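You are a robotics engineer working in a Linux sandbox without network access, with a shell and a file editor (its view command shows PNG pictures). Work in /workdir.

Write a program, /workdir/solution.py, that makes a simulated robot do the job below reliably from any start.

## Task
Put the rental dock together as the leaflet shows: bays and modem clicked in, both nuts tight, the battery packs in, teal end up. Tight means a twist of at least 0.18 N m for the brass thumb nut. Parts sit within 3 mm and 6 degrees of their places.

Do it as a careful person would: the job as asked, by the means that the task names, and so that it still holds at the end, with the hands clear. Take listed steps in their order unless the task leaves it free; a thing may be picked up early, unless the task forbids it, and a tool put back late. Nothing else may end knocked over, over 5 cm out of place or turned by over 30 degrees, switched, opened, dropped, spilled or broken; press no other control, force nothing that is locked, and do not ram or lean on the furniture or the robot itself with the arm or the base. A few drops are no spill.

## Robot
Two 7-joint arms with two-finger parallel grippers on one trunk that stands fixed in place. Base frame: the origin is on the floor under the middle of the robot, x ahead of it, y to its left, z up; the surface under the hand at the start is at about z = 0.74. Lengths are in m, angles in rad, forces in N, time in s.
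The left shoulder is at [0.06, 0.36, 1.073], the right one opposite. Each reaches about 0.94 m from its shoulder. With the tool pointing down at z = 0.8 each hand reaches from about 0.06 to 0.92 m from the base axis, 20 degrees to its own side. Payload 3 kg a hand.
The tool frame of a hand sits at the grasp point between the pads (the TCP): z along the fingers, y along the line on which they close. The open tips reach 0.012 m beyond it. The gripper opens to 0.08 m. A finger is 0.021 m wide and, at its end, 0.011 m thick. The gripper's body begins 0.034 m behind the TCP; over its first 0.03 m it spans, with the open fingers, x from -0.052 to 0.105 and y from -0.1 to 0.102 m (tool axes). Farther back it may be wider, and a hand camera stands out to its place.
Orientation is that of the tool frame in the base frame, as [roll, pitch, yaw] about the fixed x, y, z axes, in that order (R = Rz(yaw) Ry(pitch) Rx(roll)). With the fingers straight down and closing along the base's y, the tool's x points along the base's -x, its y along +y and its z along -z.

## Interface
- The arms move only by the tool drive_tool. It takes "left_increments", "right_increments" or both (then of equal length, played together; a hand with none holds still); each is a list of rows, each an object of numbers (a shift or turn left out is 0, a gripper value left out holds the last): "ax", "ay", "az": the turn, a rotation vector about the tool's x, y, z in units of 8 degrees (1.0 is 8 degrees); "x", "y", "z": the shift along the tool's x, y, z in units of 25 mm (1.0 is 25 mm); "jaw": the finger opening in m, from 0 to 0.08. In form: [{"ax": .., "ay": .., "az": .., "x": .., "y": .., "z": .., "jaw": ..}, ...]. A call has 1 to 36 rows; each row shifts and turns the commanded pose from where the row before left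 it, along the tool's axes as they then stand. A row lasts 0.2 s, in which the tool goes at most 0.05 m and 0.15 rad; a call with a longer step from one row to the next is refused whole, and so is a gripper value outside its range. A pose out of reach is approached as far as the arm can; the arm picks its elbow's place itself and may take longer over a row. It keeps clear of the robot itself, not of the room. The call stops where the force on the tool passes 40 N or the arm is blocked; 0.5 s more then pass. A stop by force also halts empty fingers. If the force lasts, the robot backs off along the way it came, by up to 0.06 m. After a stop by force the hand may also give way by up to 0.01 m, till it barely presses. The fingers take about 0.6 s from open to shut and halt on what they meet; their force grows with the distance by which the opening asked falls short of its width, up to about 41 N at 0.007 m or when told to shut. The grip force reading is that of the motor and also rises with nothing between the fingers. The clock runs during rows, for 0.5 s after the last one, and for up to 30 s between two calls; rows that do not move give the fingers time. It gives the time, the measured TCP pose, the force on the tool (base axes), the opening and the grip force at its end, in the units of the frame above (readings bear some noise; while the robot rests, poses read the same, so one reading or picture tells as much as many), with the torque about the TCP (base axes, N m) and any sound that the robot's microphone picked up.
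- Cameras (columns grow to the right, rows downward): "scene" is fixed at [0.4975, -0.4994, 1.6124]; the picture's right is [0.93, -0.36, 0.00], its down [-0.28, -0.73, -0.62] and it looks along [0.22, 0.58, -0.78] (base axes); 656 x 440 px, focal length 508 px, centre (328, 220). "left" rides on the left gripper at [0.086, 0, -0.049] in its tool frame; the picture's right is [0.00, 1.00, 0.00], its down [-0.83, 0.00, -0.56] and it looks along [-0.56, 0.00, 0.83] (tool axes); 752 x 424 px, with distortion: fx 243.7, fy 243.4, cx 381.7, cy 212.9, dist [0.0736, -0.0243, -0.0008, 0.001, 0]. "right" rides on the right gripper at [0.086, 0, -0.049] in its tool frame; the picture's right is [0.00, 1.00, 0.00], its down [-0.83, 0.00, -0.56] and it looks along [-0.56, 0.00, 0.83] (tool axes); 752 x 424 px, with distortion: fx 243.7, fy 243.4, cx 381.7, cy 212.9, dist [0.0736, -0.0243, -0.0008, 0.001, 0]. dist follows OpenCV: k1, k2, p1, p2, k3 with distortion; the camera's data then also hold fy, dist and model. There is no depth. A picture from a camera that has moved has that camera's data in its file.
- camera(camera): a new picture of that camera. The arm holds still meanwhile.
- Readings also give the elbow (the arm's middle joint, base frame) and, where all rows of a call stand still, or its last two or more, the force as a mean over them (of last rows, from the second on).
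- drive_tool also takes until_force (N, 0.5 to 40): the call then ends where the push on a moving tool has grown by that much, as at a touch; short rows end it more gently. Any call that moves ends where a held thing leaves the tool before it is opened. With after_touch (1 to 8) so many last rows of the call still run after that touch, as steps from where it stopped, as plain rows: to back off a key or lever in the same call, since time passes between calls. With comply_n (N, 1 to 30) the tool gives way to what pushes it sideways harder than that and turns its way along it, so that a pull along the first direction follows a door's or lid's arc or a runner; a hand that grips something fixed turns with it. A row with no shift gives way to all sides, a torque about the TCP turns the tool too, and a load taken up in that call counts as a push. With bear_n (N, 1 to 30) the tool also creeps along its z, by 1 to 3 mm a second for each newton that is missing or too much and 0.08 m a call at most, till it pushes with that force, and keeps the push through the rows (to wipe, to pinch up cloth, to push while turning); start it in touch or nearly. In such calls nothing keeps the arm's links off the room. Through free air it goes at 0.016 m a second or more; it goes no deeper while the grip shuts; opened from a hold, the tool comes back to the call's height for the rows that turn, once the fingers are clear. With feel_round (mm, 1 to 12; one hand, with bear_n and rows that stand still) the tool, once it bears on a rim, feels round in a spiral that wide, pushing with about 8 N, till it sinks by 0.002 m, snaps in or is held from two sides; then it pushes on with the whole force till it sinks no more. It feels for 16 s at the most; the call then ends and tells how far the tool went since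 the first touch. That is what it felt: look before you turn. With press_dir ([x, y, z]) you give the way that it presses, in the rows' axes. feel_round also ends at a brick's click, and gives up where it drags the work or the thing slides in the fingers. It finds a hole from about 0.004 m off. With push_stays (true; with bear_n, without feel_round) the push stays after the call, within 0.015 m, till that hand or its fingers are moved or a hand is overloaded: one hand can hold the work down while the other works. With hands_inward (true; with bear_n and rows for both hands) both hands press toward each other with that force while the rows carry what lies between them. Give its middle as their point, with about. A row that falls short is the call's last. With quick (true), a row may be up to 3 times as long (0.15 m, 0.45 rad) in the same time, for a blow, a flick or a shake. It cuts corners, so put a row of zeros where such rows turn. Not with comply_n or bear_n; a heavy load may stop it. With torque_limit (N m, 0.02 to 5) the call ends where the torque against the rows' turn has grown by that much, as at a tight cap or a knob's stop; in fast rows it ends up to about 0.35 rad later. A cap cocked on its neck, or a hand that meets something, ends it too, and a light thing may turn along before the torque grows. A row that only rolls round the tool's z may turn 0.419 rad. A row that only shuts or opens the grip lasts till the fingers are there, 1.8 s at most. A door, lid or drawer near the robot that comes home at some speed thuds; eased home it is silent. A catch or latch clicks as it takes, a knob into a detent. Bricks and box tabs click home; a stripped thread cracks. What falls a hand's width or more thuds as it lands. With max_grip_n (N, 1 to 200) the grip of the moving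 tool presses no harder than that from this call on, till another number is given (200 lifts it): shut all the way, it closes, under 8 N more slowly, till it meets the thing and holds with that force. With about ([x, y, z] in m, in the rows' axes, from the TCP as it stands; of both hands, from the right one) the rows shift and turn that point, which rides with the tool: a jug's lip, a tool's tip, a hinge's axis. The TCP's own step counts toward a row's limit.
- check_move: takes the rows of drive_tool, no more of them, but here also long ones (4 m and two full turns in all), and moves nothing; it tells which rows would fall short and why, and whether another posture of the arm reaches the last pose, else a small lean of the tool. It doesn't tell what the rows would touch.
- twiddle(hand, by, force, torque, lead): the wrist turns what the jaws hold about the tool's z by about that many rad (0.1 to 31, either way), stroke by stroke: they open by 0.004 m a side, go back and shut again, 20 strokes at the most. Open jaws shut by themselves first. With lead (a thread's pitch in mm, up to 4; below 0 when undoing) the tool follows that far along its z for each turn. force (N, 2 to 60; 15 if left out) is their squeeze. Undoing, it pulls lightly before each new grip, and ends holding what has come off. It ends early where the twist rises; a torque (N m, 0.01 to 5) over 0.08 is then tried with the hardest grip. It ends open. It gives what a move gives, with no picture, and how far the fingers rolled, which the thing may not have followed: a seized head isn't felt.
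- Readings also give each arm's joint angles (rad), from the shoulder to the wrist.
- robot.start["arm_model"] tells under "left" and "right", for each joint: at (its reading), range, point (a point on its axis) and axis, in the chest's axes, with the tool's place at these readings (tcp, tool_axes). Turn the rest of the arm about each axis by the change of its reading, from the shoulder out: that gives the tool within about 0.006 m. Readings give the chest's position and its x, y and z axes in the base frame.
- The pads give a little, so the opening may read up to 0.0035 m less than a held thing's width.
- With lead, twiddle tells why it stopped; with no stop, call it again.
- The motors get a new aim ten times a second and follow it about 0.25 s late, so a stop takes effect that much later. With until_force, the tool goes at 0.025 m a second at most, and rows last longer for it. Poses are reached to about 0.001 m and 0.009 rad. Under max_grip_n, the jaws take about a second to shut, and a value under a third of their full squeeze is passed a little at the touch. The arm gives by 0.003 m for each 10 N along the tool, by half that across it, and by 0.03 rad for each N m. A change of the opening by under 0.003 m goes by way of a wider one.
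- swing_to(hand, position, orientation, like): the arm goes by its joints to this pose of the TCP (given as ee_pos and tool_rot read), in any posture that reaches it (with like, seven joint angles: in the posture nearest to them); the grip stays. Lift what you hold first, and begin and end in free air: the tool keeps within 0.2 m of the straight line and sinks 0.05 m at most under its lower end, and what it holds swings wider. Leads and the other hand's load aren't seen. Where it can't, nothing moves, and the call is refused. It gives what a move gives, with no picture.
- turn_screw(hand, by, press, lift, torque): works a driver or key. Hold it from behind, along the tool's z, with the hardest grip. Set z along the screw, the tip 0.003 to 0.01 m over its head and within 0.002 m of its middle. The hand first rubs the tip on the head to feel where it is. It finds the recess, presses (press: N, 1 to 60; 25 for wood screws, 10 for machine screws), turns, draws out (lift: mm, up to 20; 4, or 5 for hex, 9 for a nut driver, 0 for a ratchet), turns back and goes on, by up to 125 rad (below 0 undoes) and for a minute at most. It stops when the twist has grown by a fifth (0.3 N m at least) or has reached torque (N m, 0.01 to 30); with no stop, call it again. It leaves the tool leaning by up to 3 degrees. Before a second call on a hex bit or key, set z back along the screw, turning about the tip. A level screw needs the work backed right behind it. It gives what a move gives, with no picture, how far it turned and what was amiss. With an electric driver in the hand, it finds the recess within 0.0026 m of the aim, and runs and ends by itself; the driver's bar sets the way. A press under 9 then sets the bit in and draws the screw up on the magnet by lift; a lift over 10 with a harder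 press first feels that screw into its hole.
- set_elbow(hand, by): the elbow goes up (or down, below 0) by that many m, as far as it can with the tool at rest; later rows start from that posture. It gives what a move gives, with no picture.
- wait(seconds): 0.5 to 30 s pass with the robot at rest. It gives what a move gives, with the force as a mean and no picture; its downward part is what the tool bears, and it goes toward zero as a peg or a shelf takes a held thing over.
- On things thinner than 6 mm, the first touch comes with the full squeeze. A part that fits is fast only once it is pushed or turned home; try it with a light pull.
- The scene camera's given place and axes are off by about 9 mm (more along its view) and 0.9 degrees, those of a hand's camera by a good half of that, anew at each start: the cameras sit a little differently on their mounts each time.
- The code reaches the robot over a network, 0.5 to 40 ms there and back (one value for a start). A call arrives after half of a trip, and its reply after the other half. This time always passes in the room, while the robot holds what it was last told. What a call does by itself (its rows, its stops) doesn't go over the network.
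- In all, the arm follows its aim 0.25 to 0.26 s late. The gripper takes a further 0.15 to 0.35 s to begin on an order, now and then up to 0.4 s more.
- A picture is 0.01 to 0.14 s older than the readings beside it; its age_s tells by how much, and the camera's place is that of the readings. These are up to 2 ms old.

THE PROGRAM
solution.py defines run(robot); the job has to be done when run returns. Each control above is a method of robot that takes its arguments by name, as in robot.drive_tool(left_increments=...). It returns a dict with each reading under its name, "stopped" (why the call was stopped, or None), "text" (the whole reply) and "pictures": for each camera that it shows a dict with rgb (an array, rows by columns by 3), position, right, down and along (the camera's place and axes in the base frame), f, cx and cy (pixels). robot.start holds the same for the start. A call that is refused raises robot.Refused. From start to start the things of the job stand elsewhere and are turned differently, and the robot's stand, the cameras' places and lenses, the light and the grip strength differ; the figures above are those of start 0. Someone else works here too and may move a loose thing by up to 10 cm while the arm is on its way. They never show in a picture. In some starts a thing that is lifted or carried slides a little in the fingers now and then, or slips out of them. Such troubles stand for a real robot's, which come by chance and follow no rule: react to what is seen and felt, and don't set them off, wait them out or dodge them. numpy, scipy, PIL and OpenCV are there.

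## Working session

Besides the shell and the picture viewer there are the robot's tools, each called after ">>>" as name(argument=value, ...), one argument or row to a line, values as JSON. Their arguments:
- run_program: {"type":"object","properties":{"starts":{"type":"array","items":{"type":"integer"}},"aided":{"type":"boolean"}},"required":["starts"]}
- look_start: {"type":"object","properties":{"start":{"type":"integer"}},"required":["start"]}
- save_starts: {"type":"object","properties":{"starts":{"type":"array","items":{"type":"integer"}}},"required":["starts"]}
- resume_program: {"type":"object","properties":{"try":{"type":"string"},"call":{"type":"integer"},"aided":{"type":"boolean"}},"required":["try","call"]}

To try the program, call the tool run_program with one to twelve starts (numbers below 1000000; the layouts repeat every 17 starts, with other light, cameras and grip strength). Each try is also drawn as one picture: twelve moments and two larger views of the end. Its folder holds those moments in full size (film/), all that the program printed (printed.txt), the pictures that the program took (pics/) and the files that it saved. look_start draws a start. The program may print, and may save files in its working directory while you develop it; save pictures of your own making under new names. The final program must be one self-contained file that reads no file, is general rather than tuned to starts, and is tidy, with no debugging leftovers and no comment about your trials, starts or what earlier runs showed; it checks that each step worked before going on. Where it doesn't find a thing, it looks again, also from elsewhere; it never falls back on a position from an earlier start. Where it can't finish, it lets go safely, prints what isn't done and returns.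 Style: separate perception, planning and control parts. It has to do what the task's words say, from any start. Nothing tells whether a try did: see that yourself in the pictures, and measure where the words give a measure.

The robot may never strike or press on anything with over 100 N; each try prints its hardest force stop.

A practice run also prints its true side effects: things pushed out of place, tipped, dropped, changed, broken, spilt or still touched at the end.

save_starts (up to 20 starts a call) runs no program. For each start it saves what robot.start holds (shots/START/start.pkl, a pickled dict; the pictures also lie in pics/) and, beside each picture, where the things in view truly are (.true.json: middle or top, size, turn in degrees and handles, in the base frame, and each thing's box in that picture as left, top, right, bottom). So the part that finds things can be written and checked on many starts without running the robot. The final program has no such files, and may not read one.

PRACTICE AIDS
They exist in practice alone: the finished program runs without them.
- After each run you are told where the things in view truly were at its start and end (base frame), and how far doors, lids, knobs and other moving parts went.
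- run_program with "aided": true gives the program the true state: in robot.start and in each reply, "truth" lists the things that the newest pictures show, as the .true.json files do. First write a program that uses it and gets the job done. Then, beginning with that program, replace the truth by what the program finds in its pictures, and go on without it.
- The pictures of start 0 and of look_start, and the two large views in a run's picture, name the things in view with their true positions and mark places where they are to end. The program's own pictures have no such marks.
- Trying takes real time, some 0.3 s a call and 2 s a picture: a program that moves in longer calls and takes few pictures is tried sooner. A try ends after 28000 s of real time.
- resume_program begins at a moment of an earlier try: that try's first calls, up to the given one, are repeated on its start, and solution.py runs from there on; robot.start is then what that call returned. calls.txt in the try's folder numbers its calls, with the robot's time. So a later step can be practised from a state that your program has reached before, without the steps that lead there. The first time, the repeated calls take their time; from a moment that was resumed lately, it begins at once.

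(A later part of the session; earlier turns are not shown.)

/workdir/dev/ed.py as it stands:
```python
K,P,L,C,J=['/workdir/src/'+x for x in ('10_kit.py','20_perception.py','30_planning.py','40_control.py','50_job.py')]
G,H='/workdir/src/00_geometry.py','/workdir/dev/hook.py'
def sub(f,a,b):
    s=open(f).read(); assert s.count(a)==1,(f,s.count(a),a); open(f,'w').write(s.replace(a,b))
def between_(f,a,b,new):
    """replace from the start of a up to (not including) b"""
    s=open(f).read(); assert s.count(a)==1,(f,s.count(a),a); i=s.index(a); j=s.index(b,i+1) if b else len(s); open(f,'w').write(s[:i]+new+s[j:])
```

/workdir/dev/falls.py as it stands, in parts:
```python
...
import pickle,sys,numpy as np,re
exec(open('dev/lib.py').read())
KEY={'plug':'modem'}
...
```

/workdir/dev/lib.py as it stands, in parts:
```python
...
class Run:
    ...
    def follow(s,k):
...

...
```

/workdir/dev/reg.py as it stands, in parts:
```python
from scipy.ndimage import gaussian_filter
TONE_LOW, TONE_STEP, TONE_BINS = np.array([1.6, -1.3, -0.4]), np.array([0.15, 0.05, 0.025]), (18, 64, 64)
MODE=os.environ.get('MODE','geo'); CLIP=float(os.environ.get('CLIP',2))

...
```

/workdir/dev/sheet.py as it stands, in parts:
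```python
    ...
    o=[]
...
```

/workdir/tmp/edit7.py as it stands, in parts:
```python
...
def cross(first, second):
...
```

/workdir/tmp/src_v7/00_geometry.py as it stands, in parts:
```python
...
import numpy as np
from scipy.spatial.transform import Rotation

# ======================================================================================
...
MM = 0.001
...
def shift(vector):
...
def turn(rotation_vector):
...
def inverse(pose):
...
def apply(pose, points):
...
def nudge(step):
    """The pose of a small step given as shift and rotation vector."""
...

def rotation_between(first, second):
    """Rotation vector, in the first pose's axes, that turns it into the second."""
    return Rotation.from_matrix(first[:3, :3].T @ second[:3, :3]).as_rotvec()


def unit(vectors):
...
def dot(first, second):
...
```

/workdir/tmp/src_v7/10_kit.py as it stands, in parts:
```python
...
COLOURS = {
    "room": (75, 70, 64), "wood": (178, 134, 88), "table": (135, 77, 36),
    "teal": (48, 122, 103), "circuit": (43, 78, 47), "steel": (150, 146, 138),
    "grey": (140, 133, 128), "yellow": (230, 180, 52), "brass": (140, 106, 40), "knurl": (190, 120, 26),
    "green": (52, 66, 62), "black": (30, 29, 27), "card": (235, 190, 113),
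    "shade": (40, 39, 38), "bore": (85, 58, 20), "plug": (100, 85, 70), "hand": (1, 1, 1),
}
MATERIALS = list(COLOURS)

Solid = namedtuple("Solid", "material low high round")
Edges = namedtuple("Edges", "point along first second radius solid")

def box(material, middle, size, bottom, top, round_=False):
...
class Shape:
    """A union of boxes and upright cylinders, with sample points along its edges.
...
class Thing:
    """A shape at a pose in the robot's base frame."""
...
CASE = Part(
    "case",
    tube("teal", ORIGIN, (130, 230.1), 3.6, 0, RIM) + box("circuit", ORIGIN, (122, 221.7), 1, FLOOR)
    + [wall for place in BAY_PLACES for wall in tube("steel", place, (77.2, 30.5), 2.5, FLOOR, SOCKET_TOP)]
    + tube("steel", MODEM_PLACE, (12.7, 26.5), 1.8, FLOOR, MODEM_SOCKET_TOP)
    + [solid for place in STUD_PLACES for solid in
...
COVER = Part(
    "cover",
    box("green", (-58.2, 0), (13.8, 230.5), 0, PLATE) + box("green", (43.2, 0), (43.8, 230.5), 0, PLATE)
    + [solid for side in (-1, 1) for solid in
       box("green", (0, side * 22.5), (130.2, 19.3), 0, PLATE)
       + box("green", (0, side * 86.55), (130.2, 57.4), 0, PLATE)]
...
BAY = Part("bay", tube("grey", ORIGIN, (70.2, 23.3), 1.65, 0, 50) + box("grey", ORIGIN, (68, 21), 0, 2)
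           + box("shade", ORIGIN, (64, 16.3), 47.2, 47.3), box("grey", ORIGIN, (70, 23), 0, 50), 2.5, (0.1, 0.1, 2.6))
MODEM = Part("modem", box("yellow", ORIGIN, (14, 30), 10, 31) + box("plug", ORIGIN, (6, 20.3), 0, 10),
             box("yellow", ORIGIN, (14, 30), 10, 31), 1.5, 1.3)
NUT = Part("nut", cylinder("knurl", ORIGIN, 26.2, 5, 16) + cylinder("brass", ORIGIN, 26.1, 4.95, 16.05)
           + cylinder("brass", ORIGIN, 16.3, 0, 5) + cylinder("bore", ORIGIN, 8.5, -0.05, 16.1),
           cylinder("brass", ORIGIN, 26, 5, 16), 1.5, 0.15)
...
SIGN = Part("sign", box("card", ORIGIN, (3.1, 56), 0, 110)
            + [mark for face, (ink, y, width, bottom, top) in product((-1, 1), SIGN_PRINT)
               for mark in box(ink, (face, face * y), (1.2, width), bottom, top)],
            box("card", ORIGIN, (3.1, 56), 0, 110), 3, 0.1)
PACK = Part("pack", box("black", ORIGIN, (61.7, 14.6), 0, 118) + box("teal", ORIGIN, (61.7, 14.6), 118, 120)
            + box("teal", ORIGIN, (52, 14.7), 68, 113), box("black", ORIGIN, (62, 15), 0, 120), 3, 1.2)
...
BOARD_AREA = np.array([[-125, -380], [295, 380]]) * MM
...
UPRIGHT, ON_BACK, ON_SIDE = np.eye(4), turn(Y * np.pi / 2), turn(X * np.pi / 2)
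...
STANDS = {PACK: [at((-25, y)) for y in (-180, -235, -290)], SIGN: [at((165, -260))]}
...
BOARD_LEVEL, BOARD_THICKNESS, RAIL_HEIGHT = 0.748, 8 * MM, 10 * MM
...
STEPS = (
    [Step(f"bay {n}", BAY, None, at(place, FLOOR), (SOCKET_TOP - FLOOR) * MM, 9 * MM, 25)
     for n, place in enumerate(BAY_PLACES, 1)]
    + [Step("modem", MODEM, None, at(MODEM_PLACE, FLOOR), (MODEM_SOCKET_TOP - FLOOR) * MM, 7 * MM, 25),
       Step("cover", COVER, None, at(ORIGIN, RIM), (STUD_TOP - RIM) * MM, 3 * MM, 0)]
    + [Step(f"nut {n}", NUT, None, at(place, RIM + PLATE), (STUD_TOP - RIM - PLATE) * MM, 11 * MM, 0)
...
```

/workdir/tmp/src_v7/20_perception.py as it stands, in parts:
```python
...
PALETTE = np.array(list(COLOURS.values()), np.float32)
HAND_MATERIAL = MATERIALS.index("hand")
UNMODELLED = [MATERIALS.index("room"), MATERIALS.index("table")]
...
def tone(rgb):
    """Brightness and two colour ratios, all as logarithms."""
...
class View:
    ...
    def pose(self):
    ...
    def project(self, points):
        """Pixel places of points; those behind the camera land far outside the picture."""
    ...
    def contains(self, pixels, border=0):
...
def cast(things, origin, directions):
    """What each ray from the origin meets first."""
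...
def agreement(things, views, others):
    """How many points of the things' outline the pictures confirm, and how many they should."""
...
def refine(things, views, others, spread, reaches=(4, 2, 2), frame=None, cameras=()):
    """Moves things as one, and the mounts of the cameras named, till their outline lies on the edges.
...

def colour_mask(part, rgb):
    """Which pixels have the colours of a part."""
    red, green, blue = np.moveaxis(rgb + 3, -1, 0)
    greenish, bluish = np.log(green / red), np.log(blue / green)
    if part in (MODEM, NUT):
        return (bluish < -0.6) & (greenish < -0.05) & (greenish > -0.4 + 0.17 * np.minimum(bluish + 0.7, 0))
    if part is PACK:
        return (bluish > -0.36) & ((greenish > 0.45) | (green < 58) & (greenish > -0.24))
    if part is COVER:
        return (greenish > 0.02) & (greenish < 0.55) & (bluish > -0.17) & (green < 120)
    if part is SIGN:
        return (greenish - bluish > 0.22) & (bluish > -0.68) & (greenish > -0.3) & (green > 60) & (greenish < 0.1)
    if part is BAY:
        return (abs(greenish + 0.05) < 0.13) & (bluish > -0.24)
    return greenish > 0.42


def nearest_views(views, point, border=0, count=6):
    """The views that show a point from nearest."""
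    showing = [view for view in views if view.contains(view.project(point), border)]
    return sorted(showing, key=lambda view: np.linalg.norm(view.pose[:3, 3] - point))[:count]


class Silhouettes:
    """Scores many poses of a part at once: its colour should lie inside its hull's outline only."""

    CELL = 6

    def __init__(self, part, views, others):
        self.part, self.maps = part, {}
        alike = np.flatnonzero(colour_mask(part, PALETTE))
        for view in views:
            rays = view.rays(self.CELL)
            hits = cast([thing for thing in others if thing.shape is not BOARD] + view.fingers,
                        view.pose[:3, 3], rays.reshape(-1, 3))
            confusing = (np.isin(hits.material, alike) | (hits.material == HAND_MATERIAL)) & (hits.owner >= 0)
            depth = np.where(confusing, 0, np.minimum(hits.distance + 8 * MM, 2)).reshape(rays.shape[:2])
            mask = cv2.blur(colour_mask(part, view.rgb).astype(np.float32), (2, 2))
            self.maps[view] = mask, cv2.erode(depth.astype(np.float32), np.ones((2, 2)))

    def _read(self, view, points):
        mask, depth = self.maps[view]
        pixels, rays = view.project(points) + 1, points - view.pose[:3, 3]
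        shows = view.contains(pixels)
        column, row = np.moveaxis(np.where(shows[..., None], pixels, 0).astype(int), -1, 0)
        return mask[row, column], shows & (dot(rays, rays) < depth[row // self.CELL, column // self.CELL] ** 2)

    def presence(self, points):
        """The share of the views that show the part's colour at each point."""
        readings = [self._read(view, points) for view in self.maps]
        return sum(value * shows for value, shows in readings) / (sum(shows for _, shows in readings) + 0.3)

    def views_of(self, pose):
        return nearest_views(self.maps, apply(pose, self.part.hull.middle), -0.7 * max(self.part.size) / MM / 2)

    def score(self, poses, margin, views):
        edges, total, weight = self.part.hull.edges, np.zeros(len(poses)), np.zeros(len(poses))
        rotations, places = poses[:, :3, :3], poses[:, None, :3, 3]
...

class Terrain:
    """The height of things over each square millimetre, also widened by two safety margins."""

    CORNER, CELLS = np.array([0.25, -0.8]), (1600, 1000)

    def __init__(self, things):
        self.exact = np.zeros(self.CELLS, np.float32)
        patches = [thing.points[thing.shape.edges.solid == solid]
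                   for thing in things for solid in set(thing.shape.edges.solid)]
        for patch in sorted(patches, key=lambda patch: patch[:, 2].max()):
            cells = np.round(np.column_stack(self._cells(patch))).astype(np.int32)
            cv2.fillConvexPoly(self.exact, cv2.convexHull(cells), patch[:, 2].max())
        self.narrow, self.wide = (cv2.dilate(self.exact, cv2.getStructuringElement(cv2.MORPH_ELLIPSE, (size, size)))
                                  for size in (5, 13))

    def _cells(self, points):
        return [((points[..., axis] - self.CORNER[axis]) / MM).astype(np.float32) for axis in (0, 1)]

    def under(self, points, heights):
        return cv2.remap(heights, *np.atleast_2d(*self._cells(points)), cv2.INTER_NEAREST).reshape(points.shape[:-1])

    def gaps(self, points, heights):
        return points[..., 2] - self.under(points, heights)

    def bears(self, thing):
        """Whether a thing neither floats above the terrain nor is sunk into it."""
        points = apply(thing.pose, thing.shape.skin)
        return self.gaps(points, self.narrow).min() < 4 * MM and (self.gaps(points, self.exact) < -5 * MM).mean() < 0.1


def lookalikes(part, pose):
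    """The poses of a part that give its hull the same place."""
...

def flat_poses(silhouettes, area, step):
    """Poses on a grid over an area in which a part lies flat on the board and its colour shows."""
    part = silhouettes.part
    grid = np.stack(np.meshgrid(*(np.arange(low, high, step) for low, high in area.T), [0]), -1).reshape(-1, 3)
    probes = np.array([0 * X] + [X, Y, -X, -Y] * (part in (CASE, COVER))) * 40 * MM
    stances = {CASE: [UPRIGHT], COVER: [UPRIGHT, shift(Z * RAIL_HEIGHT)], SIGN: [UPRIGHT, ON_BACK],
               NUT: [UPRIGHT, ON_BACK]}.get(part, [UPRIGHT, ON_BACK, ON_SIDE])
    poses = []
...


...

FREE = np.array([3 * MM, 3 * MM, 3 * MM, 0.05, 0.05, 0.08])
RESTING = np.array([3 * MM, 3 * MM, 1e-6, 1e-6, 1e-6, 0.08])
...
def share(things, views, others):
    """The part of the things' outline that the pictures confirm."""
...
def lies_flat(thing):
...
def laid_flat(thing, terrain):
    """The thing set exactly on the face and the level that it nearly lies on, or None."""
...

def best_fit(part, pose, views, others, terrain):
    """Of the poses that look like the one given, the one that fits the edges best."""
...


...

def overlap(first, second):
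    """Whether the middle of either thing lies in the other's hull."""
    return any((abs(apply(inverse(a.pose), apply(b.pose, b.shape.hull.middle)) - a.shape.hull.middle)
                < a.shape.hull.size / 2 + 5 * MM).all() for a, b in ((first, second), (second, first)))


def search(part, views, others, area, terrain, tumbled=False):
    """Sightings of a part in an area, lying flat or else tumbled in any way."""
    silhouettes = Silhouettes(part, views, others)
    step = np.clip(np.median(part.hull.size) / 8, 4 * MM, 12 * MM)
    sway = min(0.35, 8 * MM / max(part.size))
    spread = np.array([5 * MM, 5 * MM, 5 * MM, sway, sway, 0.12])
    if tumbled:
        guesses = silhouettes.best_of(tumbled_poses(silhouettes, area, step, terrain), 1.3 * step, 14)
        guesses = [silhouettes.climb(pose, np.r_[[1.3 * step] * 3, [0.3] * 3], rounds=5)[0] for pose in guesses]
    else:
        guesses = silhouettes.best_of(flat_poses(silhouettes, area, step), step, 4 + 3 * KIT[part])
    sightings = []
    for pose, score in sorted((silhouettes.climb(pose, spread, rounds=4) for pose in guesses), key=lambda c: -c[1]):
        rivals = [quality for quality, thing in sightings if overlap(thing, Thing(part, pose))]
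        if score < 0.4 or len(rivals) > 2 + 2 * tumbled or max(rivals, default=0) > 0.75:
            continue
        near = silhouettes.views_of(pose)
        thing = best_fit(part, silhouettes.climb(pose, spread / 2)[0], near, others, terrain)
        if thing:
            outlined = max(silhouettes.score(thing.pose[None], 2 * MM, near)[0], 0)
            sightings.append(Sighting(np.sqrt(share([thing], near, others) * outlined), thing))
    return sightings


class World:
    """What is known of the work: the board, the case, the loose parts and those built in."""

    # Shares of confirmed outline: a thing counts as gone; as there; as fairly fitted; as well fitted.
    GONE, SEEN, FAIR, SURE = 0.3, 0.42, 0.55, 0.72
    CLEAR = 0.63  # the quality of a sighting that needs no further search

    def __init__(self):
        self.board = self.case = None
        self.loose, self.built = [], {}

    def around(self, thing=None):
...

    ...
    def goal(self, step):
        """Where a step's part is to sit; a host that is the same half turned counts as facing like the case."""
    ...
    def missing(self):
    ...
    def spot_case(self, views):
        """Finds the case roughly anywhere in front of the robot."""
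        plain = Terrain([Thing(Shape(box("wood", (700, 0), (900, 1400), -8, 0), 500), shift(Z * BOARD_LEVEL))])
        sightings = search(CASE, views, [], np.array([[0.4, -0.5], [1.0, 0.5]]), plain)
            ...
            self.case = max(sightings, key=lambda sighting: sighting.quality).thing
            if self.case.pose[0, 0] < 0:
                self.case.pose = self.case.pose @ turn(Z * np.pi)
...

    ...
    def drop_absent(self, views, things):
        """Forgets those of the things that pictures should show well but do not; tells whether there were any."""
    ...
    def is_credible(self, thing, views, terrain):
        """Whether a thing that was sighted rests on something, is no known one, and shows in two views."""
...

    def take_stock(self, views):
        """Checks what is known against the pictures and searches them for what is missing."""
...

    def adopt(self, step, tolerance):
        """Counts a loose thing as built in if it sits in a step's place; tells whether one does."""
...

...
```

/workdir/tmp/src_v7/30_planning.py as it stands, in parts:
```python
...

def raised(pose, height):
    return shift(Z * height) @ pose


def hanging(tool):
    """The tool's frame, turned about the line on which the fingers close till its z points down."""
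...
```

View /workdir/tmp/a.png

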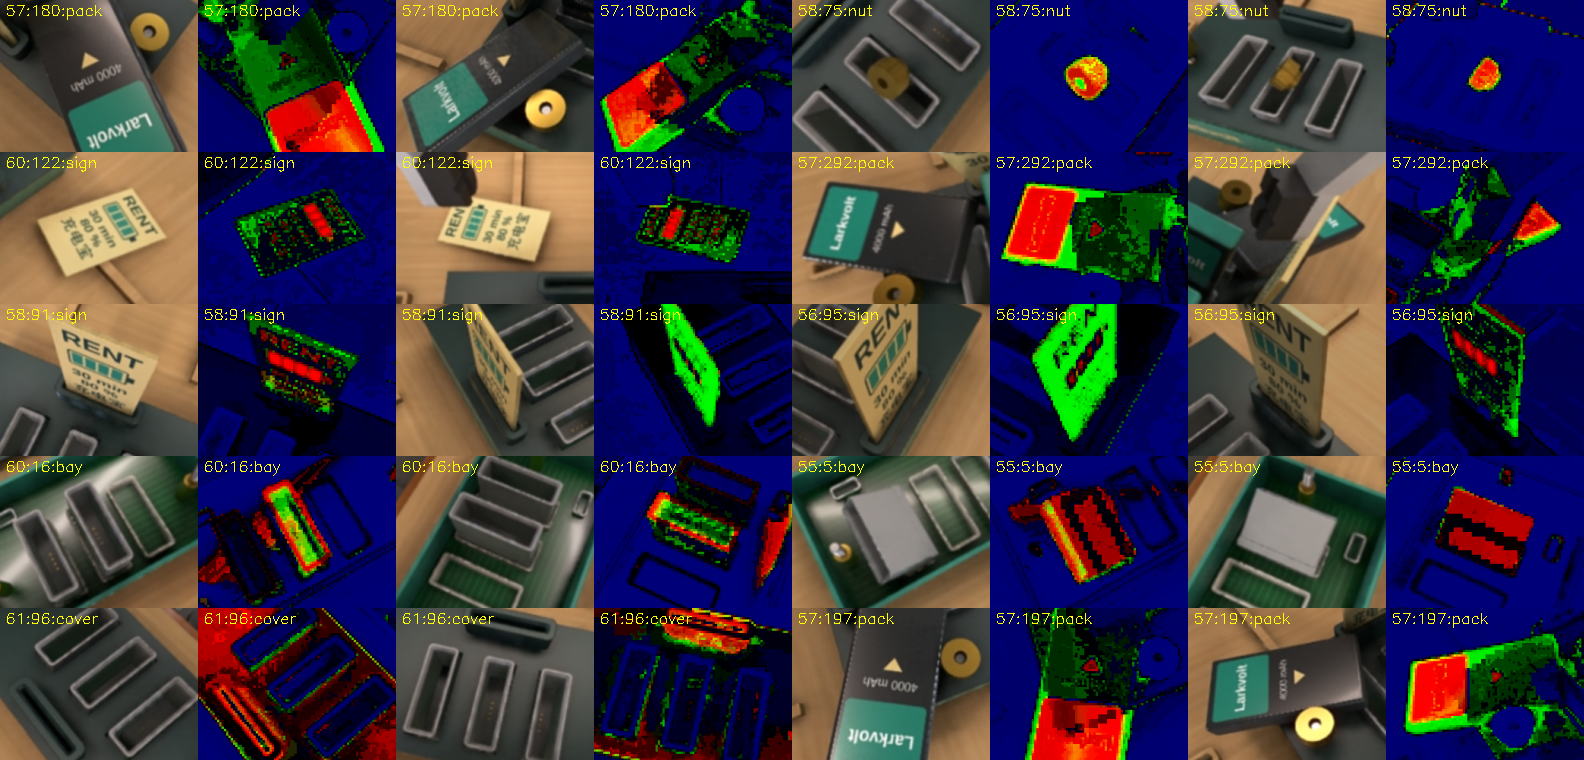

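```bash
cd /workdir && export OMP_NUM_THREADS=1; sed -n 140,200p dev/lib.py; cat dev/falls.py; cat > dev/c9.py <<'E'
exec(open('dev/lib.py').read())
D={}
for name in sorted(os.path.basename(d) for d in glob.glob('runs/029_*')):
    R=Run(name); n=0
    for k,c in enumerate(R.d['follows']):
        if 'stock' in c or not c['ok']: continue
        w,t,V,_=R.follow(k)
        if t.shape is CASE: continue
        if t.shape is not SIGN and k%5: continue
        t.pose=c['after']; v=V[-1]
        if share([t],[v],w.around(t))<0.75: continue
        rays=v.rays(4); h=cast(w.around()+v.fingers,v.pose[:3,3],rays.reshape(-1,3)); m=h.material.reshape(rays.shape[:2]); o=h.owner.reshape(m.shape)
        rgb=cv2.resize(v.rgb,m.shape[::-1],interpolation=cv2.INTER_AREA)
        for mat in np.unique(m):
            own=(o==w.around().index(t)) if MATERIALS[mat]!='wood' else True
            reg=cv2.erode(((m==mat)&own).astype(np.uint8),np.ones((3,3)))>0
            if reg.sum()>20: px=rgb[reg]; D.setdefault((t.shape.name if own is not True else '',MATERIALS[mat]),[]).append(px[np.random.default_rng(0).integers(len(px),size=300)])
pickle.dump(D,open('tmp/px.pkl','wb'))
for k,L in D.items():
    T=tone(np.vstack(L)); print(k,len(L),'prior',tone(PALETTE[MATERIALS.index(k[1])]))
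    e=np.percentile(T[:,0],[2,15,30,50,70,85,98])
    for a,b in zip(e,e[1:]):
        s=T[(T[:,0]>=a)&(T[:,0]<b)]; print('    L %.2f-%.2f'%(a,b),'c1',np.percentile(s[:,1],[10,50,90]),'c2',np.percentile(s[:,2],[10,50,90]))
E
python dev/c9.py
```

```text
        case=Thing(S['case'],d['true'].copy()); refine(case,d['V'],[],np.array([.002,.002,.002,1e-4,1e-4,.01]),(2,2))
        d['off']=(case.pose-d['true'])[:3,3]*[1,1,0]; d['th']=truth_things(d,S); d['all']=sum(d['th'].values(),[])
def near(d,t,dist=0.33): return [v for v in d['V'] if np.linalg.norm(v.pose[:3,3]-t.middle)<dist and v.contains(v.project(t.middle),10)]
import json
NAMES={'case':CASE,'cover':COVER,'bay':BAY,'plug':MODEM,'nut':NUT,'sign':SIGN,'pack':PACK}
def true_world(s):
    th={}
    for c in ['scene','left','right']:
        for t in json.load(open(f'/workdir/shots/{s%17}/pics/000_{c}.true.json'))['things']: th[(t['name'],tuple(t['centre']))]=t
    w=World()
    for t in th.values():
        k=t['name'].split()[-1]
        if k not in NAMES: continue
        part=NAMES[k]; c=t['centre']; z=t['foot_top_z'][0]
        x=Thing(part,shift([c[0],c[1],z if part is not COVER else 0.758])@turn(Z*np.radians(t['yaw']+90)))
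        if part is NUT and t['tilt']>10:
            x.pose=shift(c)@turn(Z*np.radians(t['yaw']+90))@turn(Y*np.radians(t['tilt']))@shift(-part.middle)
        if part is CASE: w.case=x; w.board=Thing(BOARD,x.pose)
        else: w.loose.append(x)
    return w
SH={'case':CASE,'cover':COVER,'bay':BAY,'modem':MODEM,'nut':NUT,'sign':SIGN,'pack':PACK,'board':BOARD}
class Run:
    def __init__(s,name):
        s.dir=f'/workdir/runs/{name}'; s.d=pickle.load(open(s.dir+'/dev.pkl','rb'))
        s.files=[f for f in sorted(glob.glob(s.dir+'/pics/*.png'),key=lambda f:int(os.path.basename(f).split('_')[0])) if not os.path.basename(f).startswith('000')]
        s.cams={h:Camera() for h in SHOULDERS}
        for h in s.cams: s.cams[h].mount=s.d['mounts'][h]
    def view(s,i):
        e=s.d['views'][i]; f=s.files[e['pic']-1] if e['pic'] else f"{s.dir}/pics/000_{e['side']}.png"
        assert e['side'] in f,(f,e['side'])
        s.cams[e['side']].gain=e['gain']
        v=View(dict(e['data'],rgb=cv2.imread(f)[...,::-1]),s.cams[e['side']],[Thing(finger_shape(e['opening'],1.5),e['tool'])]); v.truth=e['truth']; v.tool=e['tool']; v.file=f; v.side=e['side']
        return v
    def world(s,x):
        w=World(); w.board=Thing(BOARD,x['board']); w.case=Thing(CASE,x['case']); w.loose=[Thing(SH[n],p) for n,p in x['loose']]; w.built={k:Thing(SH[n],p) for k,(n,p) in x['built'].items()}; return w
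    def follow(s,k):
        c=s.d['follows'][k]; w=s.world(c['world']); return w,(w.around()[c['index']] if 'index' in c else None),[s.view(i) for i in c['views']],c

def fitted(R,k):
    w,t,V,c=R.follow(k); g=[t,*w.built.values()] if t is w.case else [t]; ch=c['after']@inverse(t.pose)
    for x in g: x.pose=ch@x.pose
    return w,t,V,c
def edge_stats(groups,reach=3,minn=30):
    st={}
    for t,V,O in groups:
        e=t.shape.edges
        for v in V:
            l=outline(t,v,O)
            if not len(l.points): continue
            o,f=find_edges(v,l,reach); eye=v.pose[:3,3]; idx=cKDTree(edge_points(t.shape,t.pose,eye)).query(l.points)[1]
            _,faces=edge_aspect(e,apply(inverse(t.pose),eye)); mm=o*np.linalg.norm(l.normals,axis=1)*np.linalg.norm(l.points-eye,axis=1)/v.focal[0]*1e3
            for i,oo,ff,m in zip(idx,o,f,mm):
                c=t.shape.corners[i]*1e3; s=e.solid[i]; a=abs(e.along[i]).argmax(); d=e.first[i]+e.second[i]
                if t.shape.rounds[s]: key=(MATERIALS[t.shape.materials[s]],'r%.1f'%((t.shape.highs-t.shape.lows)[s,0]*500),'side' if a==2 else 'z%.1f'%c[2],int(faces[i]))
                else: key=(MATERIALS[t.shape.materials[s]],'xyz'[a],' '.join('%s%.1f%s'%('xyz'[b],abs(c[b]),'+' if d[b]*c[b]>0 else '-') for b in range(3) if b!=a),int(faces[i]))
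                st.setdefault(key,[]).append((ff,ff and abs(oo)<1.2,m))
    for k in sorted(st):
        a=np.array(st[k],float)
        if len(a)>=minn: print(*k,'n',len(a),'found %.2f ok %.2f'%(a[:,0].mean(),a[:,1].mean()),'off',np.percentile(a[a[:,0]>0,2],[25,50,75]) if a[:,0].any() else '')
def ortho(v,w,z,x0,x1,y0,y1,s,tick=20):
    xx,yy=np.meshgrid(np.arange(x1,x0,-1/s),np.arange(y1,y0,-1/s),indexing='ij')
# falls.py RUN... : for each stock-taking, the true things that the world did not know before it
import pickle,sys,numpy as np,re
exec(open('dev/lib.py').read())
KEY={'plug':'modem'}
def unknown(R,k):
    c=R.d['follows'][k]; w=R.world(c['world']); T={}
    for i in c['views']:
        for x in R.d['views'][i]['truth']: T[(x['name'],tuple(np.round(np.array(x['centre'])/0.006)))]=x
    out=[]
    for x in T.values():
        n=x['name'].split()[-1]; n=KEY.get(n,n)
        if n in('board','case'): continue
        if not any(t.shape.name==n and np.linalg.norm(t.middle-x['centre'])<0.005 for t in w.around()[1:]) and not any(np.linalg.norm(np.subtract(x['centre'],y['centre']))<0.004 for _,y in out): out.append((n,x))
    return w,out
if __name__=='__main__':
  for name in sys.argv[1:]:
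    R=Run(name); seen=[]
    for k,c in enumerate(R.d['follows']):
        if 'stock' not in c or k==0: continue
        w,out=unknown(R,k)
        nxt=next((d for d in R.d['follows'][k+1:]),None); w2=R.world(nxt['world']) if nxt else w
        for n,x in out:
            key=(n,tuple(np.round(x['centre'],2)))
            if key in seen: continue
            seen.append(key); found=[np.linalg.norm(t.middle-x['centre']) for t in w2.around()[1:] if t.shape.name==n]
            print(name[4:],k,len(c['views']),n,(apply(inverse(w.board.pose),x['centre'])*1e3).round().astype(int),'tilt',x['tilt'],'FOUND' if min(found,default=1)<0.005 else '-')
('', 'wood') 126 prior [3.67 0.47 0.05]
    L 3.07-3.47 c1 [0.46 0.5  0.54] c2 [0.03 0.05 0.06]
    L 3.47-3.57 c1 [0.46 0.49 0.52] c2 [0.04 0.05 0.06]
    L 3.57-3.64 c1 [0.46 0.48 0.51] c2 [0.04 0.05 0.06]
    L 3.64-3.68 c1 [0.46 0.48 0.5 ] c2 [0.04 0.05 0.06]
    L 3.68-3.71 c1 [0.45 0.47 0.49] c2 [0.05 0.05 0.06]
    L 3.71-3.77 c1 [0.44 0.47 0.48] c2 [0.04 0.05 0.06]
('bay', 'grey') 29 prior [ 3.7   0.06 -0.01]
    L 2.97-3.38 c1 [-0.04  0.09  0.2 ] c2 [-0.01  0.01  0.04]
    L 3.38-3.47 c1 [-0.03  0.06  0.17] c2 [-0.03 -0.01  0.01]
    L 3.47-3.58 c1 [-0.04  0.05  0.15] c2 [-0.03 -0.01  0.01]
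    L 3.58-3.68 c1 [-0.04  0.03  0.08] c2 [-0.02 -0.01  0.  ]
    L 3.68-3.73 c1 [-0.    0.03  0.08] c2 [-0.02 -0.01  0.01]
    L 3.73-3.84 c1 [-0.02  0.04  0.07] c2 [-0.01 -0.    0.  ]
('bay', 'shade') 18 prior [2.85 0.03 0.  ]
    L 2.16-2.50 c1 [0.04 0.1  0.27] c2 [-0.02  0.01  0.04]
    L 2.50-2.63 c1 [0.04 0.09 0.3 ] c2 [-0.01  0.01  0.04]
    L 2.63-2.80 c1 [0.03 0.1  0.26] c2 [-0.01  0.    0.05]
    L 2.80-2.93 c1 [0.03 0.08 0.22] c2 [-0.01  0.    0.04]
    L 2.93-3.04 c1 [0.01 0.06 0.28] c2 [-0.01  0.    0.03]
    L 3.04-3.19 c1 [0.01 0.06 0.23] c2 [-0.01 -0.    0.02]
('modem', 'yellow') 9 prior [3.69 0.99 0.38]
    L 2.76-3.15 c1 [0.78 0.99 1.15] c2 [0.23 0.39 0.53]
    L 3.15-3.28 c1 [0.77 1.03 1.16] c2 [0.23 0.37 0.44]
    L 3.28-3.40 c1 [0.81 0.94 1.12] c2 [0.25 0.36 0.41]
    L 3.40-3.65 c1 [0.82 0.91 0.97] c2 [0.28 0.33 0.37]
    L 3.65-3.74 c1 [0.74 0.79 0.83] c2 [0.24 0.26 0.29]
    L 3.74-3.79 c1 [0.66 0.79 0.84] c2 [0.21 0.26 0.29]
('cover', 'green') 7 prior [ 3.14 -0.11  0.11]
    L 2.26-2.71 c1 [-0.16 -0.06  0.03] c2 [0.05 0.12 0.17]
    L 2.71-2.91 c1 [-0.09  0.01  0.1 ] c2 [0.04 0.09 0.12]
    L 2.91-3.03 c1 [-0.11 -0.07  0.01] c2 [0.05 0.09 0.13]
    L 3.03-3.16 c1 [-0.09 -0.03  0.02] c2 [0.04 0.07 0.11]
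    L 3.16-3.27 c1 [-0.11 -0.03  0.03] c2 [0.02 0.05 0.08]
    L 3.27-3.48 c1 [-0.12 -0.02  0.06] c2 [0.   0.03 0.05]
('nut', 'brass') 8 prior [3.38 0.82 0.25]
    L 2.74-2.97 c1 [0.71 0.76 0.82] c2 [0.2  0.23 0.24]
    L 2.97-3.06 c1 [0.81 0.85 1.14] c2 [0.23 0.25 0.3 ]
    L 3.06-3.20 c1 [0.76 0.81 0.85] c2 [0.21 0.23 0.25]
    L 3.20-3.26 c1 [0.74 0.81 0.84] c2 [0.21 0.23 0.25]
    L 3.26-3.34 c1 [0.73 0.82 0.84] c2 [0.2  0.24 0.25]
    L 3.34-3.95 c1 [0.7  0.74 0.81] c2 [0.18 0.23 0.24]
('nut', 'knurl') 4 prior [3.4  1.28 0.38]
    L 2.74-2.78 c1 [0.98 1.05 1.2 ] c2 [0.31 0.34 0.36]
    L 2.78-2.83 c1 [0.87 1.02 1.17] c2 [0.27 0.31 0.36]
    L 2.83-2.93 c1 [0.84 1.05 1.26] c2 [0.26 0.31 0.37]
    L 2.93-3.02 c1 [1.01 1.13 1.33] c2 [0.27 0.31 0.37]
    L 3.02-3.08 c1 [1.05 1.35 1.38] c2 [0.27 0.39 0.4 ]
    L 3.08-3.14 c1 [0.99 1.13 1.37] c2 [0.24 0.29 0.4 ]
('sign', 'card') 45 prior [3.89 0.5  0.12]
    L 2.80-3.19 c1 [0.2  0.35 0.52] c2 [0.09 0.11 0.14]
    L 3.19-3.32 c1 [0.31 0.4  0.53] c2 [0.09 0.1  0.12]
    L 3.32-3.45 c1 [0.33 0.47 0.56] c2 [0.09 0.11 0.12]
    L 3.45-3.62 c1 [0.3  0.43 0.53] c2 [0.1  0.11 0.12]
    L 3.62-3.76 c1 [0.3  0.41 0.5 ] c2 [0.09 0.11 0.12]
    L 3.76-3.89 c1 [0.32 0.36 0.4 ] c2 [0.09 0.1  0.12]
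('sign', 'teal') 10 prior [ 3.38 -0.5   0.42]
    L 2.70-2.76 c1 [-0.55 -0.49 -0.38] c2 [0.37 0.39 0.4 ]
    L 2.76-2.85 c1 [-0.63 -0.51 -0.44] c2 [0.37 0.39 0.4 ]
    L 2.85-2.92 c1 [-0.59 -0.57 -0.46] c2 [0.33 0.38 0.4 ]
    L 2.92-3.35 c1 [-0.59 -0.54 -0.45] c2 [0.35 0.42 0.46]
    L 3.35-3.39 c1 [-0.44 -0.43 -0.41] c2 [0.36 0.37 0.38]
    L 3.39-3.60 c1 [-0.42 -0.4  -0.01] c2 [0.2  0.35 0.36]
('pack', 'teal') 23 prior [ 3.38 -0.5   0.42]
    L 2.67-3.03 c1 [-0.36 -0.19  0.11] c2 [0.19 0.27 0.35]
    L 3.03-3.17 c1 [-0.38 -0.25  0.09] c2 [0.16 0.28 0.34]
    L 3.17-3.37 c1 [-0.41 -0.27  0.07] c2 [0.14 0.27 0.36]
    L 3.37-3.49 c1 [-0.45 -0.37 -0.2 ] c2 [0.21 0.33 0.37]
    L 3.49-3.58 c1 [-0.33 -0.27 -0.18] c2 [0.21 0.27 0.3 ]
    L 3.58-3.69 c1 [-0.33 -0.22 -0.18] c2 [0.2  0.23 0.3 ]
('pack', 'black') 22 prior [2.66 0.06 0.01]
    L 2.14-2.77 c1 [0.07 0.28 0.45] c2 [0.01 0.06 0.1 ]
    L 2.77-2.88 c1 [0.03 0.43 0.49] c2 [-0.02  0.04  0.06]
    L 2.88-2.96 c1 [-0.01  0.07  0.46] c2 [-0.02 -0.01  0.05]
    L 2.96-3.02 c1 [-0.01  0.11  0.45] c2 [-0.03 -0.01  0.04]
    L 3.02-3.07 c1 [0.02 0.21 0.43] c2 [-0.02 -0.    0.04]
    L 3.07-3.16 c1 [0.07 0.12 0.37] c2 [-0.02 -0.01  0.04]
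('modem', 'plug') 2 prior [3.38 0.24 0.01]
    L 3.27-3.34 c1 [0.1  0.1  0.11] c2 [-0.03 -0.02 -0.02]
    L 3.34-3.39 c1 [0.1  0.11 0.11] c2 [-0.03 -0.03 -0.02]
    L 3.39-3.42 c1 [0.1  0.11 0.12] c2 [-0.03 -0.02  0.01]
    L 3.42-3.48 c1 [0.09 0.11 0.13] c2 [-0.02  0.01  0.01]
    L 3.48-3.52 c1 [0.07 0.12 0.14] c2 [0.01 0.01 0.01]
    L 3.52-3.58 c1 [0.07 0.09 0.13] c2 [0.01 0.01 0.01]
```

```bash
cd /workdir && cat dev/s1.py && cat > tmp/e1.py <<'E'
exec(open('/workdir/dev/ed.py').read())
sub(G,"from scipy.spatial.transform import Rotation\n","from scipy.ndimage import gaussian_filter\nfrom scipy.spatial.transform import Rotation\n")
sub(K,'"card": (235, 190, 113)','"card": (228, 192, 121)')
sub(K,'MATERIALS = list(COLOURS)\n','''MATERIALS = list(COLOURS)
SHEEN = {"black": 0.02, "teal": 0.04, "brass": 0.1, "knurl": 0.04, "steel": 0.1, "circuit": 0.04, "plug": 0.1,
         "shade": 0.015, "yellow": 0.04, "green": 0.01, "bore": 0.03}
''')
between_(P,"def colour_mask(part, rgb):","class Terrain:",'''def nearest_views(views, point, border=0, count=6):
    """The views that show a point from nearest."""
    showing = [view for view in views if view.contains(view.project(point), border)]
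    return sorted(showing, key=lambda view: np.linalg.norm(view.pose[:3, 3] - point))[:count]


TONE_LOW, TONE_STEP, TONE_BINS = np.array([1.6, -1.3, -0.4]), np.array([0.15, 0.05, 0.025]), (18, 64, 64)


def colour_bins(rgb):
    return np.ravel_multi_index(np.moveaxis(((tone(rgb) - TONE_LOW) / TONE_STEP).astype(int), -1, 0), TONE_BINS, "clip")


def colour_shares(bins, blur):
    counts = np.bincount(bins, minlength=np.prod(TONE_BINS)).reshape(TONE_BINS).astype(np.float32)
    return gaussian_filter(counts, blur).ravel() / len(bins)


@lru_cache(None)
def usual_colours(material, count=40000):
    """How often a material shows each colour: in light and shade, tinted by the wood, with a sheen of other things."""
    random, light = np.random.default_rng(0), (PALETTE / 255) ** 2.2
    around = light[[MATERIALS.index(name) for name in ("wood", "teal", "steel", "steel")]]
    around /= around.mean(1, keepdims=True)
    shade = np.exp(random.normal(0.15, 0.3, (count, 1)) - random.exponential(0.9, (count, 1)))
    tint = around[0] ** random.normal(0, 0.1, (count, 1))
    sheen = around[random.integers(4, size=count)] * (random.exponential(1, (count, 1)) ** 2 - 0.15)
    mixed = light[material] * shade * tint + sheen * SHEEN.get(MATERIALS[material], 0.004)
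    bins = colour_bins(255 * np.clip(mixed, 0, 1) ** (1 / 2.2))
    return 0.9 * colour_shares(bins, 1) + 0.1 * colour_shares(bins, (2, 4, 4)) + 0.003 / np.prod(TONE_BINS)


Aspects = namedtuple("Aspects", "direction points material area")


@lru_cache(None)
def aspects_of(part, count=500):
    """For directions all round a part: points spread evenly over what shows of it, and its area as seen."""
    aspects, scatter = [], np.arange(4 * count)[:, None] * (0.7548777, 0.5698403) % 1 - 0.5
    for rank in np.arange(400) + 0.5:
        direction = apply(turn(Z * 2.39996 * rank) @ turn(Y * np.arccos(1 - rank / 200)), Z)
        first = unit(np.cross(direction, np.eye(3)[part.size.argmax()] + 1e-3))
        plane = np.array([first, np.cross(direction, first)])
        extent = abs(plane) @ part.size
        eye, rays = part.middle + direction * 10, unit(scatter * extent @ plane - direction * 10)
        hits = cast([Thing(part, UPRIGHT)], eye, rays)
        chosen = np.resize(np.flatnonzero(hits.owner == 0), count)
        aspects.append((direction, eye + rays[chosen] * hits.distance[chosen, None], hits.material[chosen],
                        extent.prod() * (hits.owner == 0).mean()))
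    return Aspects(*map(np.array, zip(*aspects)))


Backdrop = namedtuple("Backdrop", "colour likelihood depth")


def backdrop(view, things):
    """For a view at half size: each pixel's colour, how well the known things explain it, and how far off they are."""
    rays, size = view.rays(4), (view.rgb.shape[1] // 2, view.rgb.shape[0] // 2)
    hits = cast(things + view.fingers, view.pose[:3, 3], rays.reshape(-1, 3))
    material, depth = (cv2.resize(field.reshape(rays.shape[:2]).astype(np.float32), size, interpolation=cv2.INTER_NEAREST)
                       for field in (hits.material, np.minimum(hits.distance, 2)))
    colour, likelihood = colour_bins(cv2.resize(view.rgb, size, interpolation=cv2.INTER_AREA)), np.zeros_like(depth)
    for kind in np.unique(material).astype(int):
        shares = colour_shares(colour[material == kind], 0.7)
        if kind not in UNMODELLED + [HAND_MATERIAL]:
            shares = np.sqrt(shares * usual_colours(kind))
        likelihood = np.maximum(likelihood, shares[colour] * cv2.dilate(np.uint8(material == kind), None))
    return Backdrop(colour, likelihood, cv2.erode(depth, None) + 6 * MM)


class Evidence:
    """Scores many poses of a part at once by how much better it explains the pixels than the known things do."""

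    def __init__(self, part, backdrops):
        self.part, self.aspects, self.maps = part, aspects_of(part), {}
        self.kinds = np.unique(part.materials)
        self.layers = np.searchsorted(self.kinds, self.aspects.material)
        for view, (colour, likelihood, depth) in backdrops.items():
            own = np.array([usual_colours(kind)[colour] for kind in self.kinds])
            doubt = 0.15 * np.maximum(own.max(0), likelihood)
            self.maps[view] = np.log((own + doubt) / (likelihood + doubt)).astype(np.float32) / 2, depth

    def _read(self, view, points, layers):
        odds, depth = self.maps[view]
        pixels, rays = view.project(points) + 0.5, points - view.pose[:3, 3]
        shows = view.contains(pixels)
        column, row = np.moveaxis(np.where(shows[..., None], pixels / 2, 0).astype(int), -1, 0)
        shows &= dot(rays, rays) < depth[row, column] ** 2
        return odds[layers, row, column] * shows, shows

    def presence(self, points):
        """How much the views speak for some piece of the part at each point, from -1 to 1."""
        readings = [self._read(view, points[..., None, :], np.arange(len(self.kinds))) for view in self.maps]
        return sum(odds.max(-1) for odds, _ in readings) / (sum(shows[..., 0] for _, shows in readings) + 0.5)

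    def views_of(self, pose):
        return nearest_views(self.maps, apply(pose, self.part.middle), -0.7 * max(self.part.size) / MM / 2)

    def score(self, poses, views, samples=None):
        """The evidence for each pose, as a share of what a part of average outline in full view could have."""
        total, most = np.zeros(len(poses)), 0.3 / 0.3 ** 2
        rotations, places = poses[:, :3, :3], poses[:, None, :3, 3]
        for view in views:
            eyes = ((view.pose[:3, 3] - places) @ rotations)[:, 0] - self.part.middle
            aspect = (eyes @ self.aspects.direction.T).argmax(1)
            points = self.aspects.points[aspect, :samples] @ rotations.transpose(0, 2, 1) + places
            odds, _ = self._read(view, points, self.layers[aspect, :samples])
            total, most = total + odds.mean(1) * self.aspects.area[aspect] / dot(eyes, eyes), most + 1 / dot(eyes, eyes)
        return total / most / self.aspects.area.mean()

    def climb(self, pose, spread, samples):
        """A random search round a pose, narrowing down; returns the better of the best pose and its lookalike."""
        random, views = np.random.default_rng(0), self.views_of(pose)
        frame = shift(apply(pose, self.part.middle))
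        within, best = inverse(frame) @ pose, np.zeros(6)
        for scale in np.geomspace(1, 0.2, 5):
            steps = best + random.normal(size=(80, 6)) * spread * scale
            moves = np.tile(np.eye(4), (len(steps), 1, 1))
            moves[:, :3, :3], moves[:, :3, 3] = Rotation.from_rotvec(steps[:, 3:]).as_matrix(), steps[:, :3]
            best = steps[np.argsort(-self.score(frame @ moves @ within, views, samples))[:5]].mean(0)
        poses = np.array(lookalikes(self.part, frame @ nudge(best) @ within))
        scores = self.score(poses, views)
        return scores.max(), poses[scores.argmax()]

    def best_of(self, poses, count):
        """The best scoring of many poses, leaving out those much like a better one."""
        middles = poses[:, :3] @ np.r_[self.part.middle, 1]
        cells, scores, best = np.round(middles[:, :2] / 0.06) @ (100, 1), np.ones(len(poses)), []
        for cell in np.unique(cells):
            members = np.flatnonzero(cells == cell)
            for chunk in np.array_split(members, len(members) // 1500 + 1):
                scores[chunk] += self.score(poses[chunk], self.views_of(poses[members[len(members) // 2]]), 32)
        while len(best) < count and scores.max() > 0:
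            best.append(poses[scores.argmax()])
            distance = np.linalg.norm(middles - middles[scores.argmax()], axis=1) / max(self.part.size)
            scores[distance < 0.6] = 1 + (scores[distance < 0.6] - 1) * 0.9
            scores[(distance < 0.4) & (parallelism(self.part, poses, best[-1]) > 0.85)] = 0
        return best


''')
between_(P,"def flat_poses(","FREE = np.array",'''def parallelism(part, poses, pose):
    """The cosine of the widest angle between those axes of poses that tell on a part's hull."""
    return abs((poses * pose)[..., :3, 2 * part.round:3].sum(-2)).min(-1)


def proposals(evidence, area, terrain, step, count=20000):
    """Poses round the points above the terrain where a part's colours show; half are level, half turned at random."""
    part, random, wide = evidence.part, np.random.default_rng(0), evidence.part in (COVER, CASE)
    axes = [np.arange(low, high, step) for low, high in (*area.T, BOARD_LEVEL + np.array([0, 0.17]))]
    grid = np.stack(np.meshgrid(*axes), -1).reshape(len(axes[1]), -1, 3)
    grid = grid[(terrain.gaps(grid, terrain.exact) > -0.2 * part.size[2])
                & (terrain.gaps(grid, terrain.wide) < 0.6 * max(part.size))]
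    probes = np.array([0 * X, X, Y, -X, -Y]) * np.median(part.size) * (0.3 if wide else 0.15)
    presence = evidence.presence(grid[:, None] + probes).mean(1)
    chances = np.maximum(presence - min(presence.max() - 0.35, 0.15), 0) ** 3
    level = [turn(Z * yaw) @ stance for yaw in np.arange(0, 2 * np.pi, 0.1)
             for stance in ([UPRIGHT] if wide else [UPRIGHT, ON_BACK, ON_SIDE])]
    poses = np.array(level)[random.integers(len(level), size=count)]
    turns = random.normal(size=(count // 2, 4)) * ((0.15, 0.15, 1, 1) if wide else 1)
    poses[::2, :3, :3] = Rotation.from_quat(turns).as_matrix()
    poses[:, :3, 3] = random.choice(grid, count, p=chances / chances.sum()) + random.uniform(-0.5, 0.5, (count, 3)) * step
    return poses @ shift(-part.middle)


''')
between_(P,"def best_fit(","class World:",'''def overlap(first, second):
    """Whether the middle of either thing lies in the other's hull."""
    return any((abs(apply(inverse(a.pose), apply(b.pose, b.shape.hull.middle)) - a.shape.hull.middle)
                < a.shape.hull.size / 2 + 5 * MM).all() for a, b in ((first, second), (second, first)))


# A sighting's merit adds what its edges and its colours say; share is that of its outline that is confirmed.
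Sighting = namedtuple("Sighting", "merit share thing raw")


def sightings_near(pose, evidence, others, terrain):
    """Fits a pose and its lookalike to the edges, each both freely and laid flat."""
    part, views = evidence.part, evidence.views_of(pose)
    for guess in lookalikes(part, pose) if views else ():
        free = Thing(part, guess)
        refine([free], views, others, FREE, (4, 3, 2))
        flat = laid_flat(free, terrain)
        if flat:
            refine([flat], views, others, RESTING, (4, 3, 2))
        for thing in filter(None, (flat, free)):
            confirmed, expected = agreement([thing], views, others)
            edges = (confirmed - (0.34 if thing is flat else 0.4) * expected) / len(part.corners) / (len(views) + 1)
            colours = evidence.score(thing.pose[None], views)[0]
            yield Sighting(5 * edges + colours, confirmed / max(expected, 20), thing, (confirmed, expected, len(views), colours, thing is flat))


def search(part, backdrops, others, area, terrain):
    """Sightings of a part, in any attitude, at the most promising places of an area."""
    evidence, step = Evidence(part, backdrops), np.clip(np.median(part.size) / 6, 5 * MM, 14 * MM)
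    spread = np.repeat([step, np.clip(18 * MM / max(part.size), 0.12, 0.5)], 3)
    rough = [evidence.climb(pose, spread, 64) for pose in evidence.best_of(proposals(evidence, area, terrain, step), 16)]
    tried, sightings = [], []
    for score, pose in sorted(rough, key=lambda pair: -pair[0]):
        if score > 0 and len(tried) < 8 and sum(overlap(Thing(part, pose), other) for other in tried) < 5:
            thing = Thing(part, evidence.climb(pose, spread / 2, 300)[1])
            if not any(np.linalg.norm(thing.middle - other.middle) < 3 * MM
                       and parallelism(part, thing.pose, other.pose) > 0.98 for other in tried):
                tried.append(thing)
                sightings.extend(sightings_near(thing.pose, evidence, others, terrain))
    return sightings


''')
between_(P,"        plain = Terrain([Thing(Shape(box(\"wood\", (700, 0)","            if self.case.pose[0, 0] < 0:",'''        plain = [Thing(Shape(box("table", (700, 0), (900, 1400), -8, 0), 500), shift(Z * BOARD_LEVEL))]
        sightings = search(CASE, {view: backdrop(view, plain) for view in views}, [],
                           np.array([[0.4, -0.5], [1.0, 0.5]]), Terrain(plain))
        sightings = [sighting for sighting in sightings if lies_flat(sighting.thing)]
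        if sightings:
            self.case = max(sightings, key=lambda sighting: sighting.merit).thing
''')
between_(P,"    def take_stock(self, views):","    def adopt(",'''    def likely_places(self):
        """The parts at the places where they are kept or belong."""
        return ([Thing(part, self.board.pose @ place) for part, places in STANDS.items() for place in places]
                + [Thing(step.part, raised(self.goal(step), step.inside / 2)) for step in STEPS
                   if step.name not in self.built and step.host in (None, *self.built)])

    def confirm(self, thing, views):
        """Takes a missing thing in if the pictures show it near the pose given."""
        views = nearest_views(views, thing.middle)
        if thing.shape in self.missing() and len(views) > 1 and not any(
                other.shape is thing.shape and overlap(thing, other) for other in self.around()):
            if self.follow(thing, views, [FREE]) and share([thing], views, self.around()) > self.FAIR:
                self.loose.append(thing)

    def discover(self, parts, views):
        """Takes in the most convincing sighting of any of the parts; tells whether there is one."""
        others, terrain = self.around(), self.terrain()
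        backdrops = {view: backdrop(view, others) for view in views}
        area = self.board.pose[:2, 3] + BOARD_AREA + [[-0.03], [0.03]]
        sightings = [sighting for part in parts for sighting in search(part, backdrops, others, area, terrain)]
        for merit, confirmed, thing, _ in sorted(sightings, key=lambda sighting: -sighting.merit):
            if merit > self.CONVINCING and confirmed > self.SEEN and self.is_credible(thing, views, terrain):
                self.loose.append(thing)
                return True
        return False

    def take_stock(self, views):
        """Checks what is known against the pictures and searches them for what is missing."""
        self.drop_absent(views, self.loose)
        for thing in self.likely_places():
            self.confirm(thing, views)
        for group in ([COVER], [PACK, SIGN], [BAY], [MODEM, NUT]):
            while parts := [part for part in group if part in self.missing()]:
                if not self.discover(parts, views):
                    break

''')
sub(P,"    CLEAR = 0.63  # the quality of a sighting that needs no further search\n","    CONVINCING = 0.3  # the least merit of a sighting\n")
sub(L,'''def raised(pose, height):
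    return shift(Z * height) @ pose


''','')
sub(G,'''def rotation_between(''','''def raised(pose, height):
    return shift(Z * height) @ pose


def rotation_between(''')
E
python tmp/e1.py && python --version && python mk.py final
```

```text
# s1.py RUN [k...] redo stock-takings offline
exec(open('dev/lib.py').read())
def err(t,T):
    nm={'modem':'plug'}.get(t.shape.name,t.shape.name); c=[x for x in T if x['name'].endswith(nm)]
    if not c: return ''
    x=min(c,key=lambda x:np.linalg.norm(np.array(x['centre'])-t.middle))
    e=(t.middle-x['centre'])*1e3; dt=abs(np.degrees(tilt(t.pose))-x['tilt'])
    return ('ok' if abs(e).max()<2 and dt<4 else 'BAD %s'%e.round(0))+(' t%.0f/%s'%(np.degrees(tilt(t.pose)),x['tilt']) if x['tilt'] or dt>1 else '')
_search=search; VERB=os.environ.get('V')
def search(part,views,others,area,terrain,tumbled=False):
    t0=time.time(); r=_search(part,views,others,area,terrain,tumbled); T=[x for v in views for x in v.truth]
    if VERB or tumbled: print('    ',part.name,'tumbled' if tumbled else 'flat','%.0fs'%(time.time()-t0),['%.2f %s'%(q,err(t,T)) for q,t in sorted(r,key=lambda s:-s[0])[:int(VERB or 2)]])
    return r
if __name__=='__main__':
  for name in sys.argv[1].split(','):
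    R=Run(name); ks=[int(a) for a in sys.argv[2:]]
    for k,c in enumerate(R.d['follows']):
        if 'stock' not in c or (ks and k not in ks): continue
        w,_,V,c=R.follow(k); old=list(w.loose); t0=time.time(); w.take_stock(V); T=[x for v in V for x in v.truth]
        print(name,k,len(V),'views %.0fs'%(time.time()-t0),'dropped',[t.shape.name for t in old if t not in w.loose],'missing',[p.name for p in w.missing()],'new',[t.shape.name+' '+err(t,T) for t in w.loose if t not in old],flush=True)
Python 3.13.15
```

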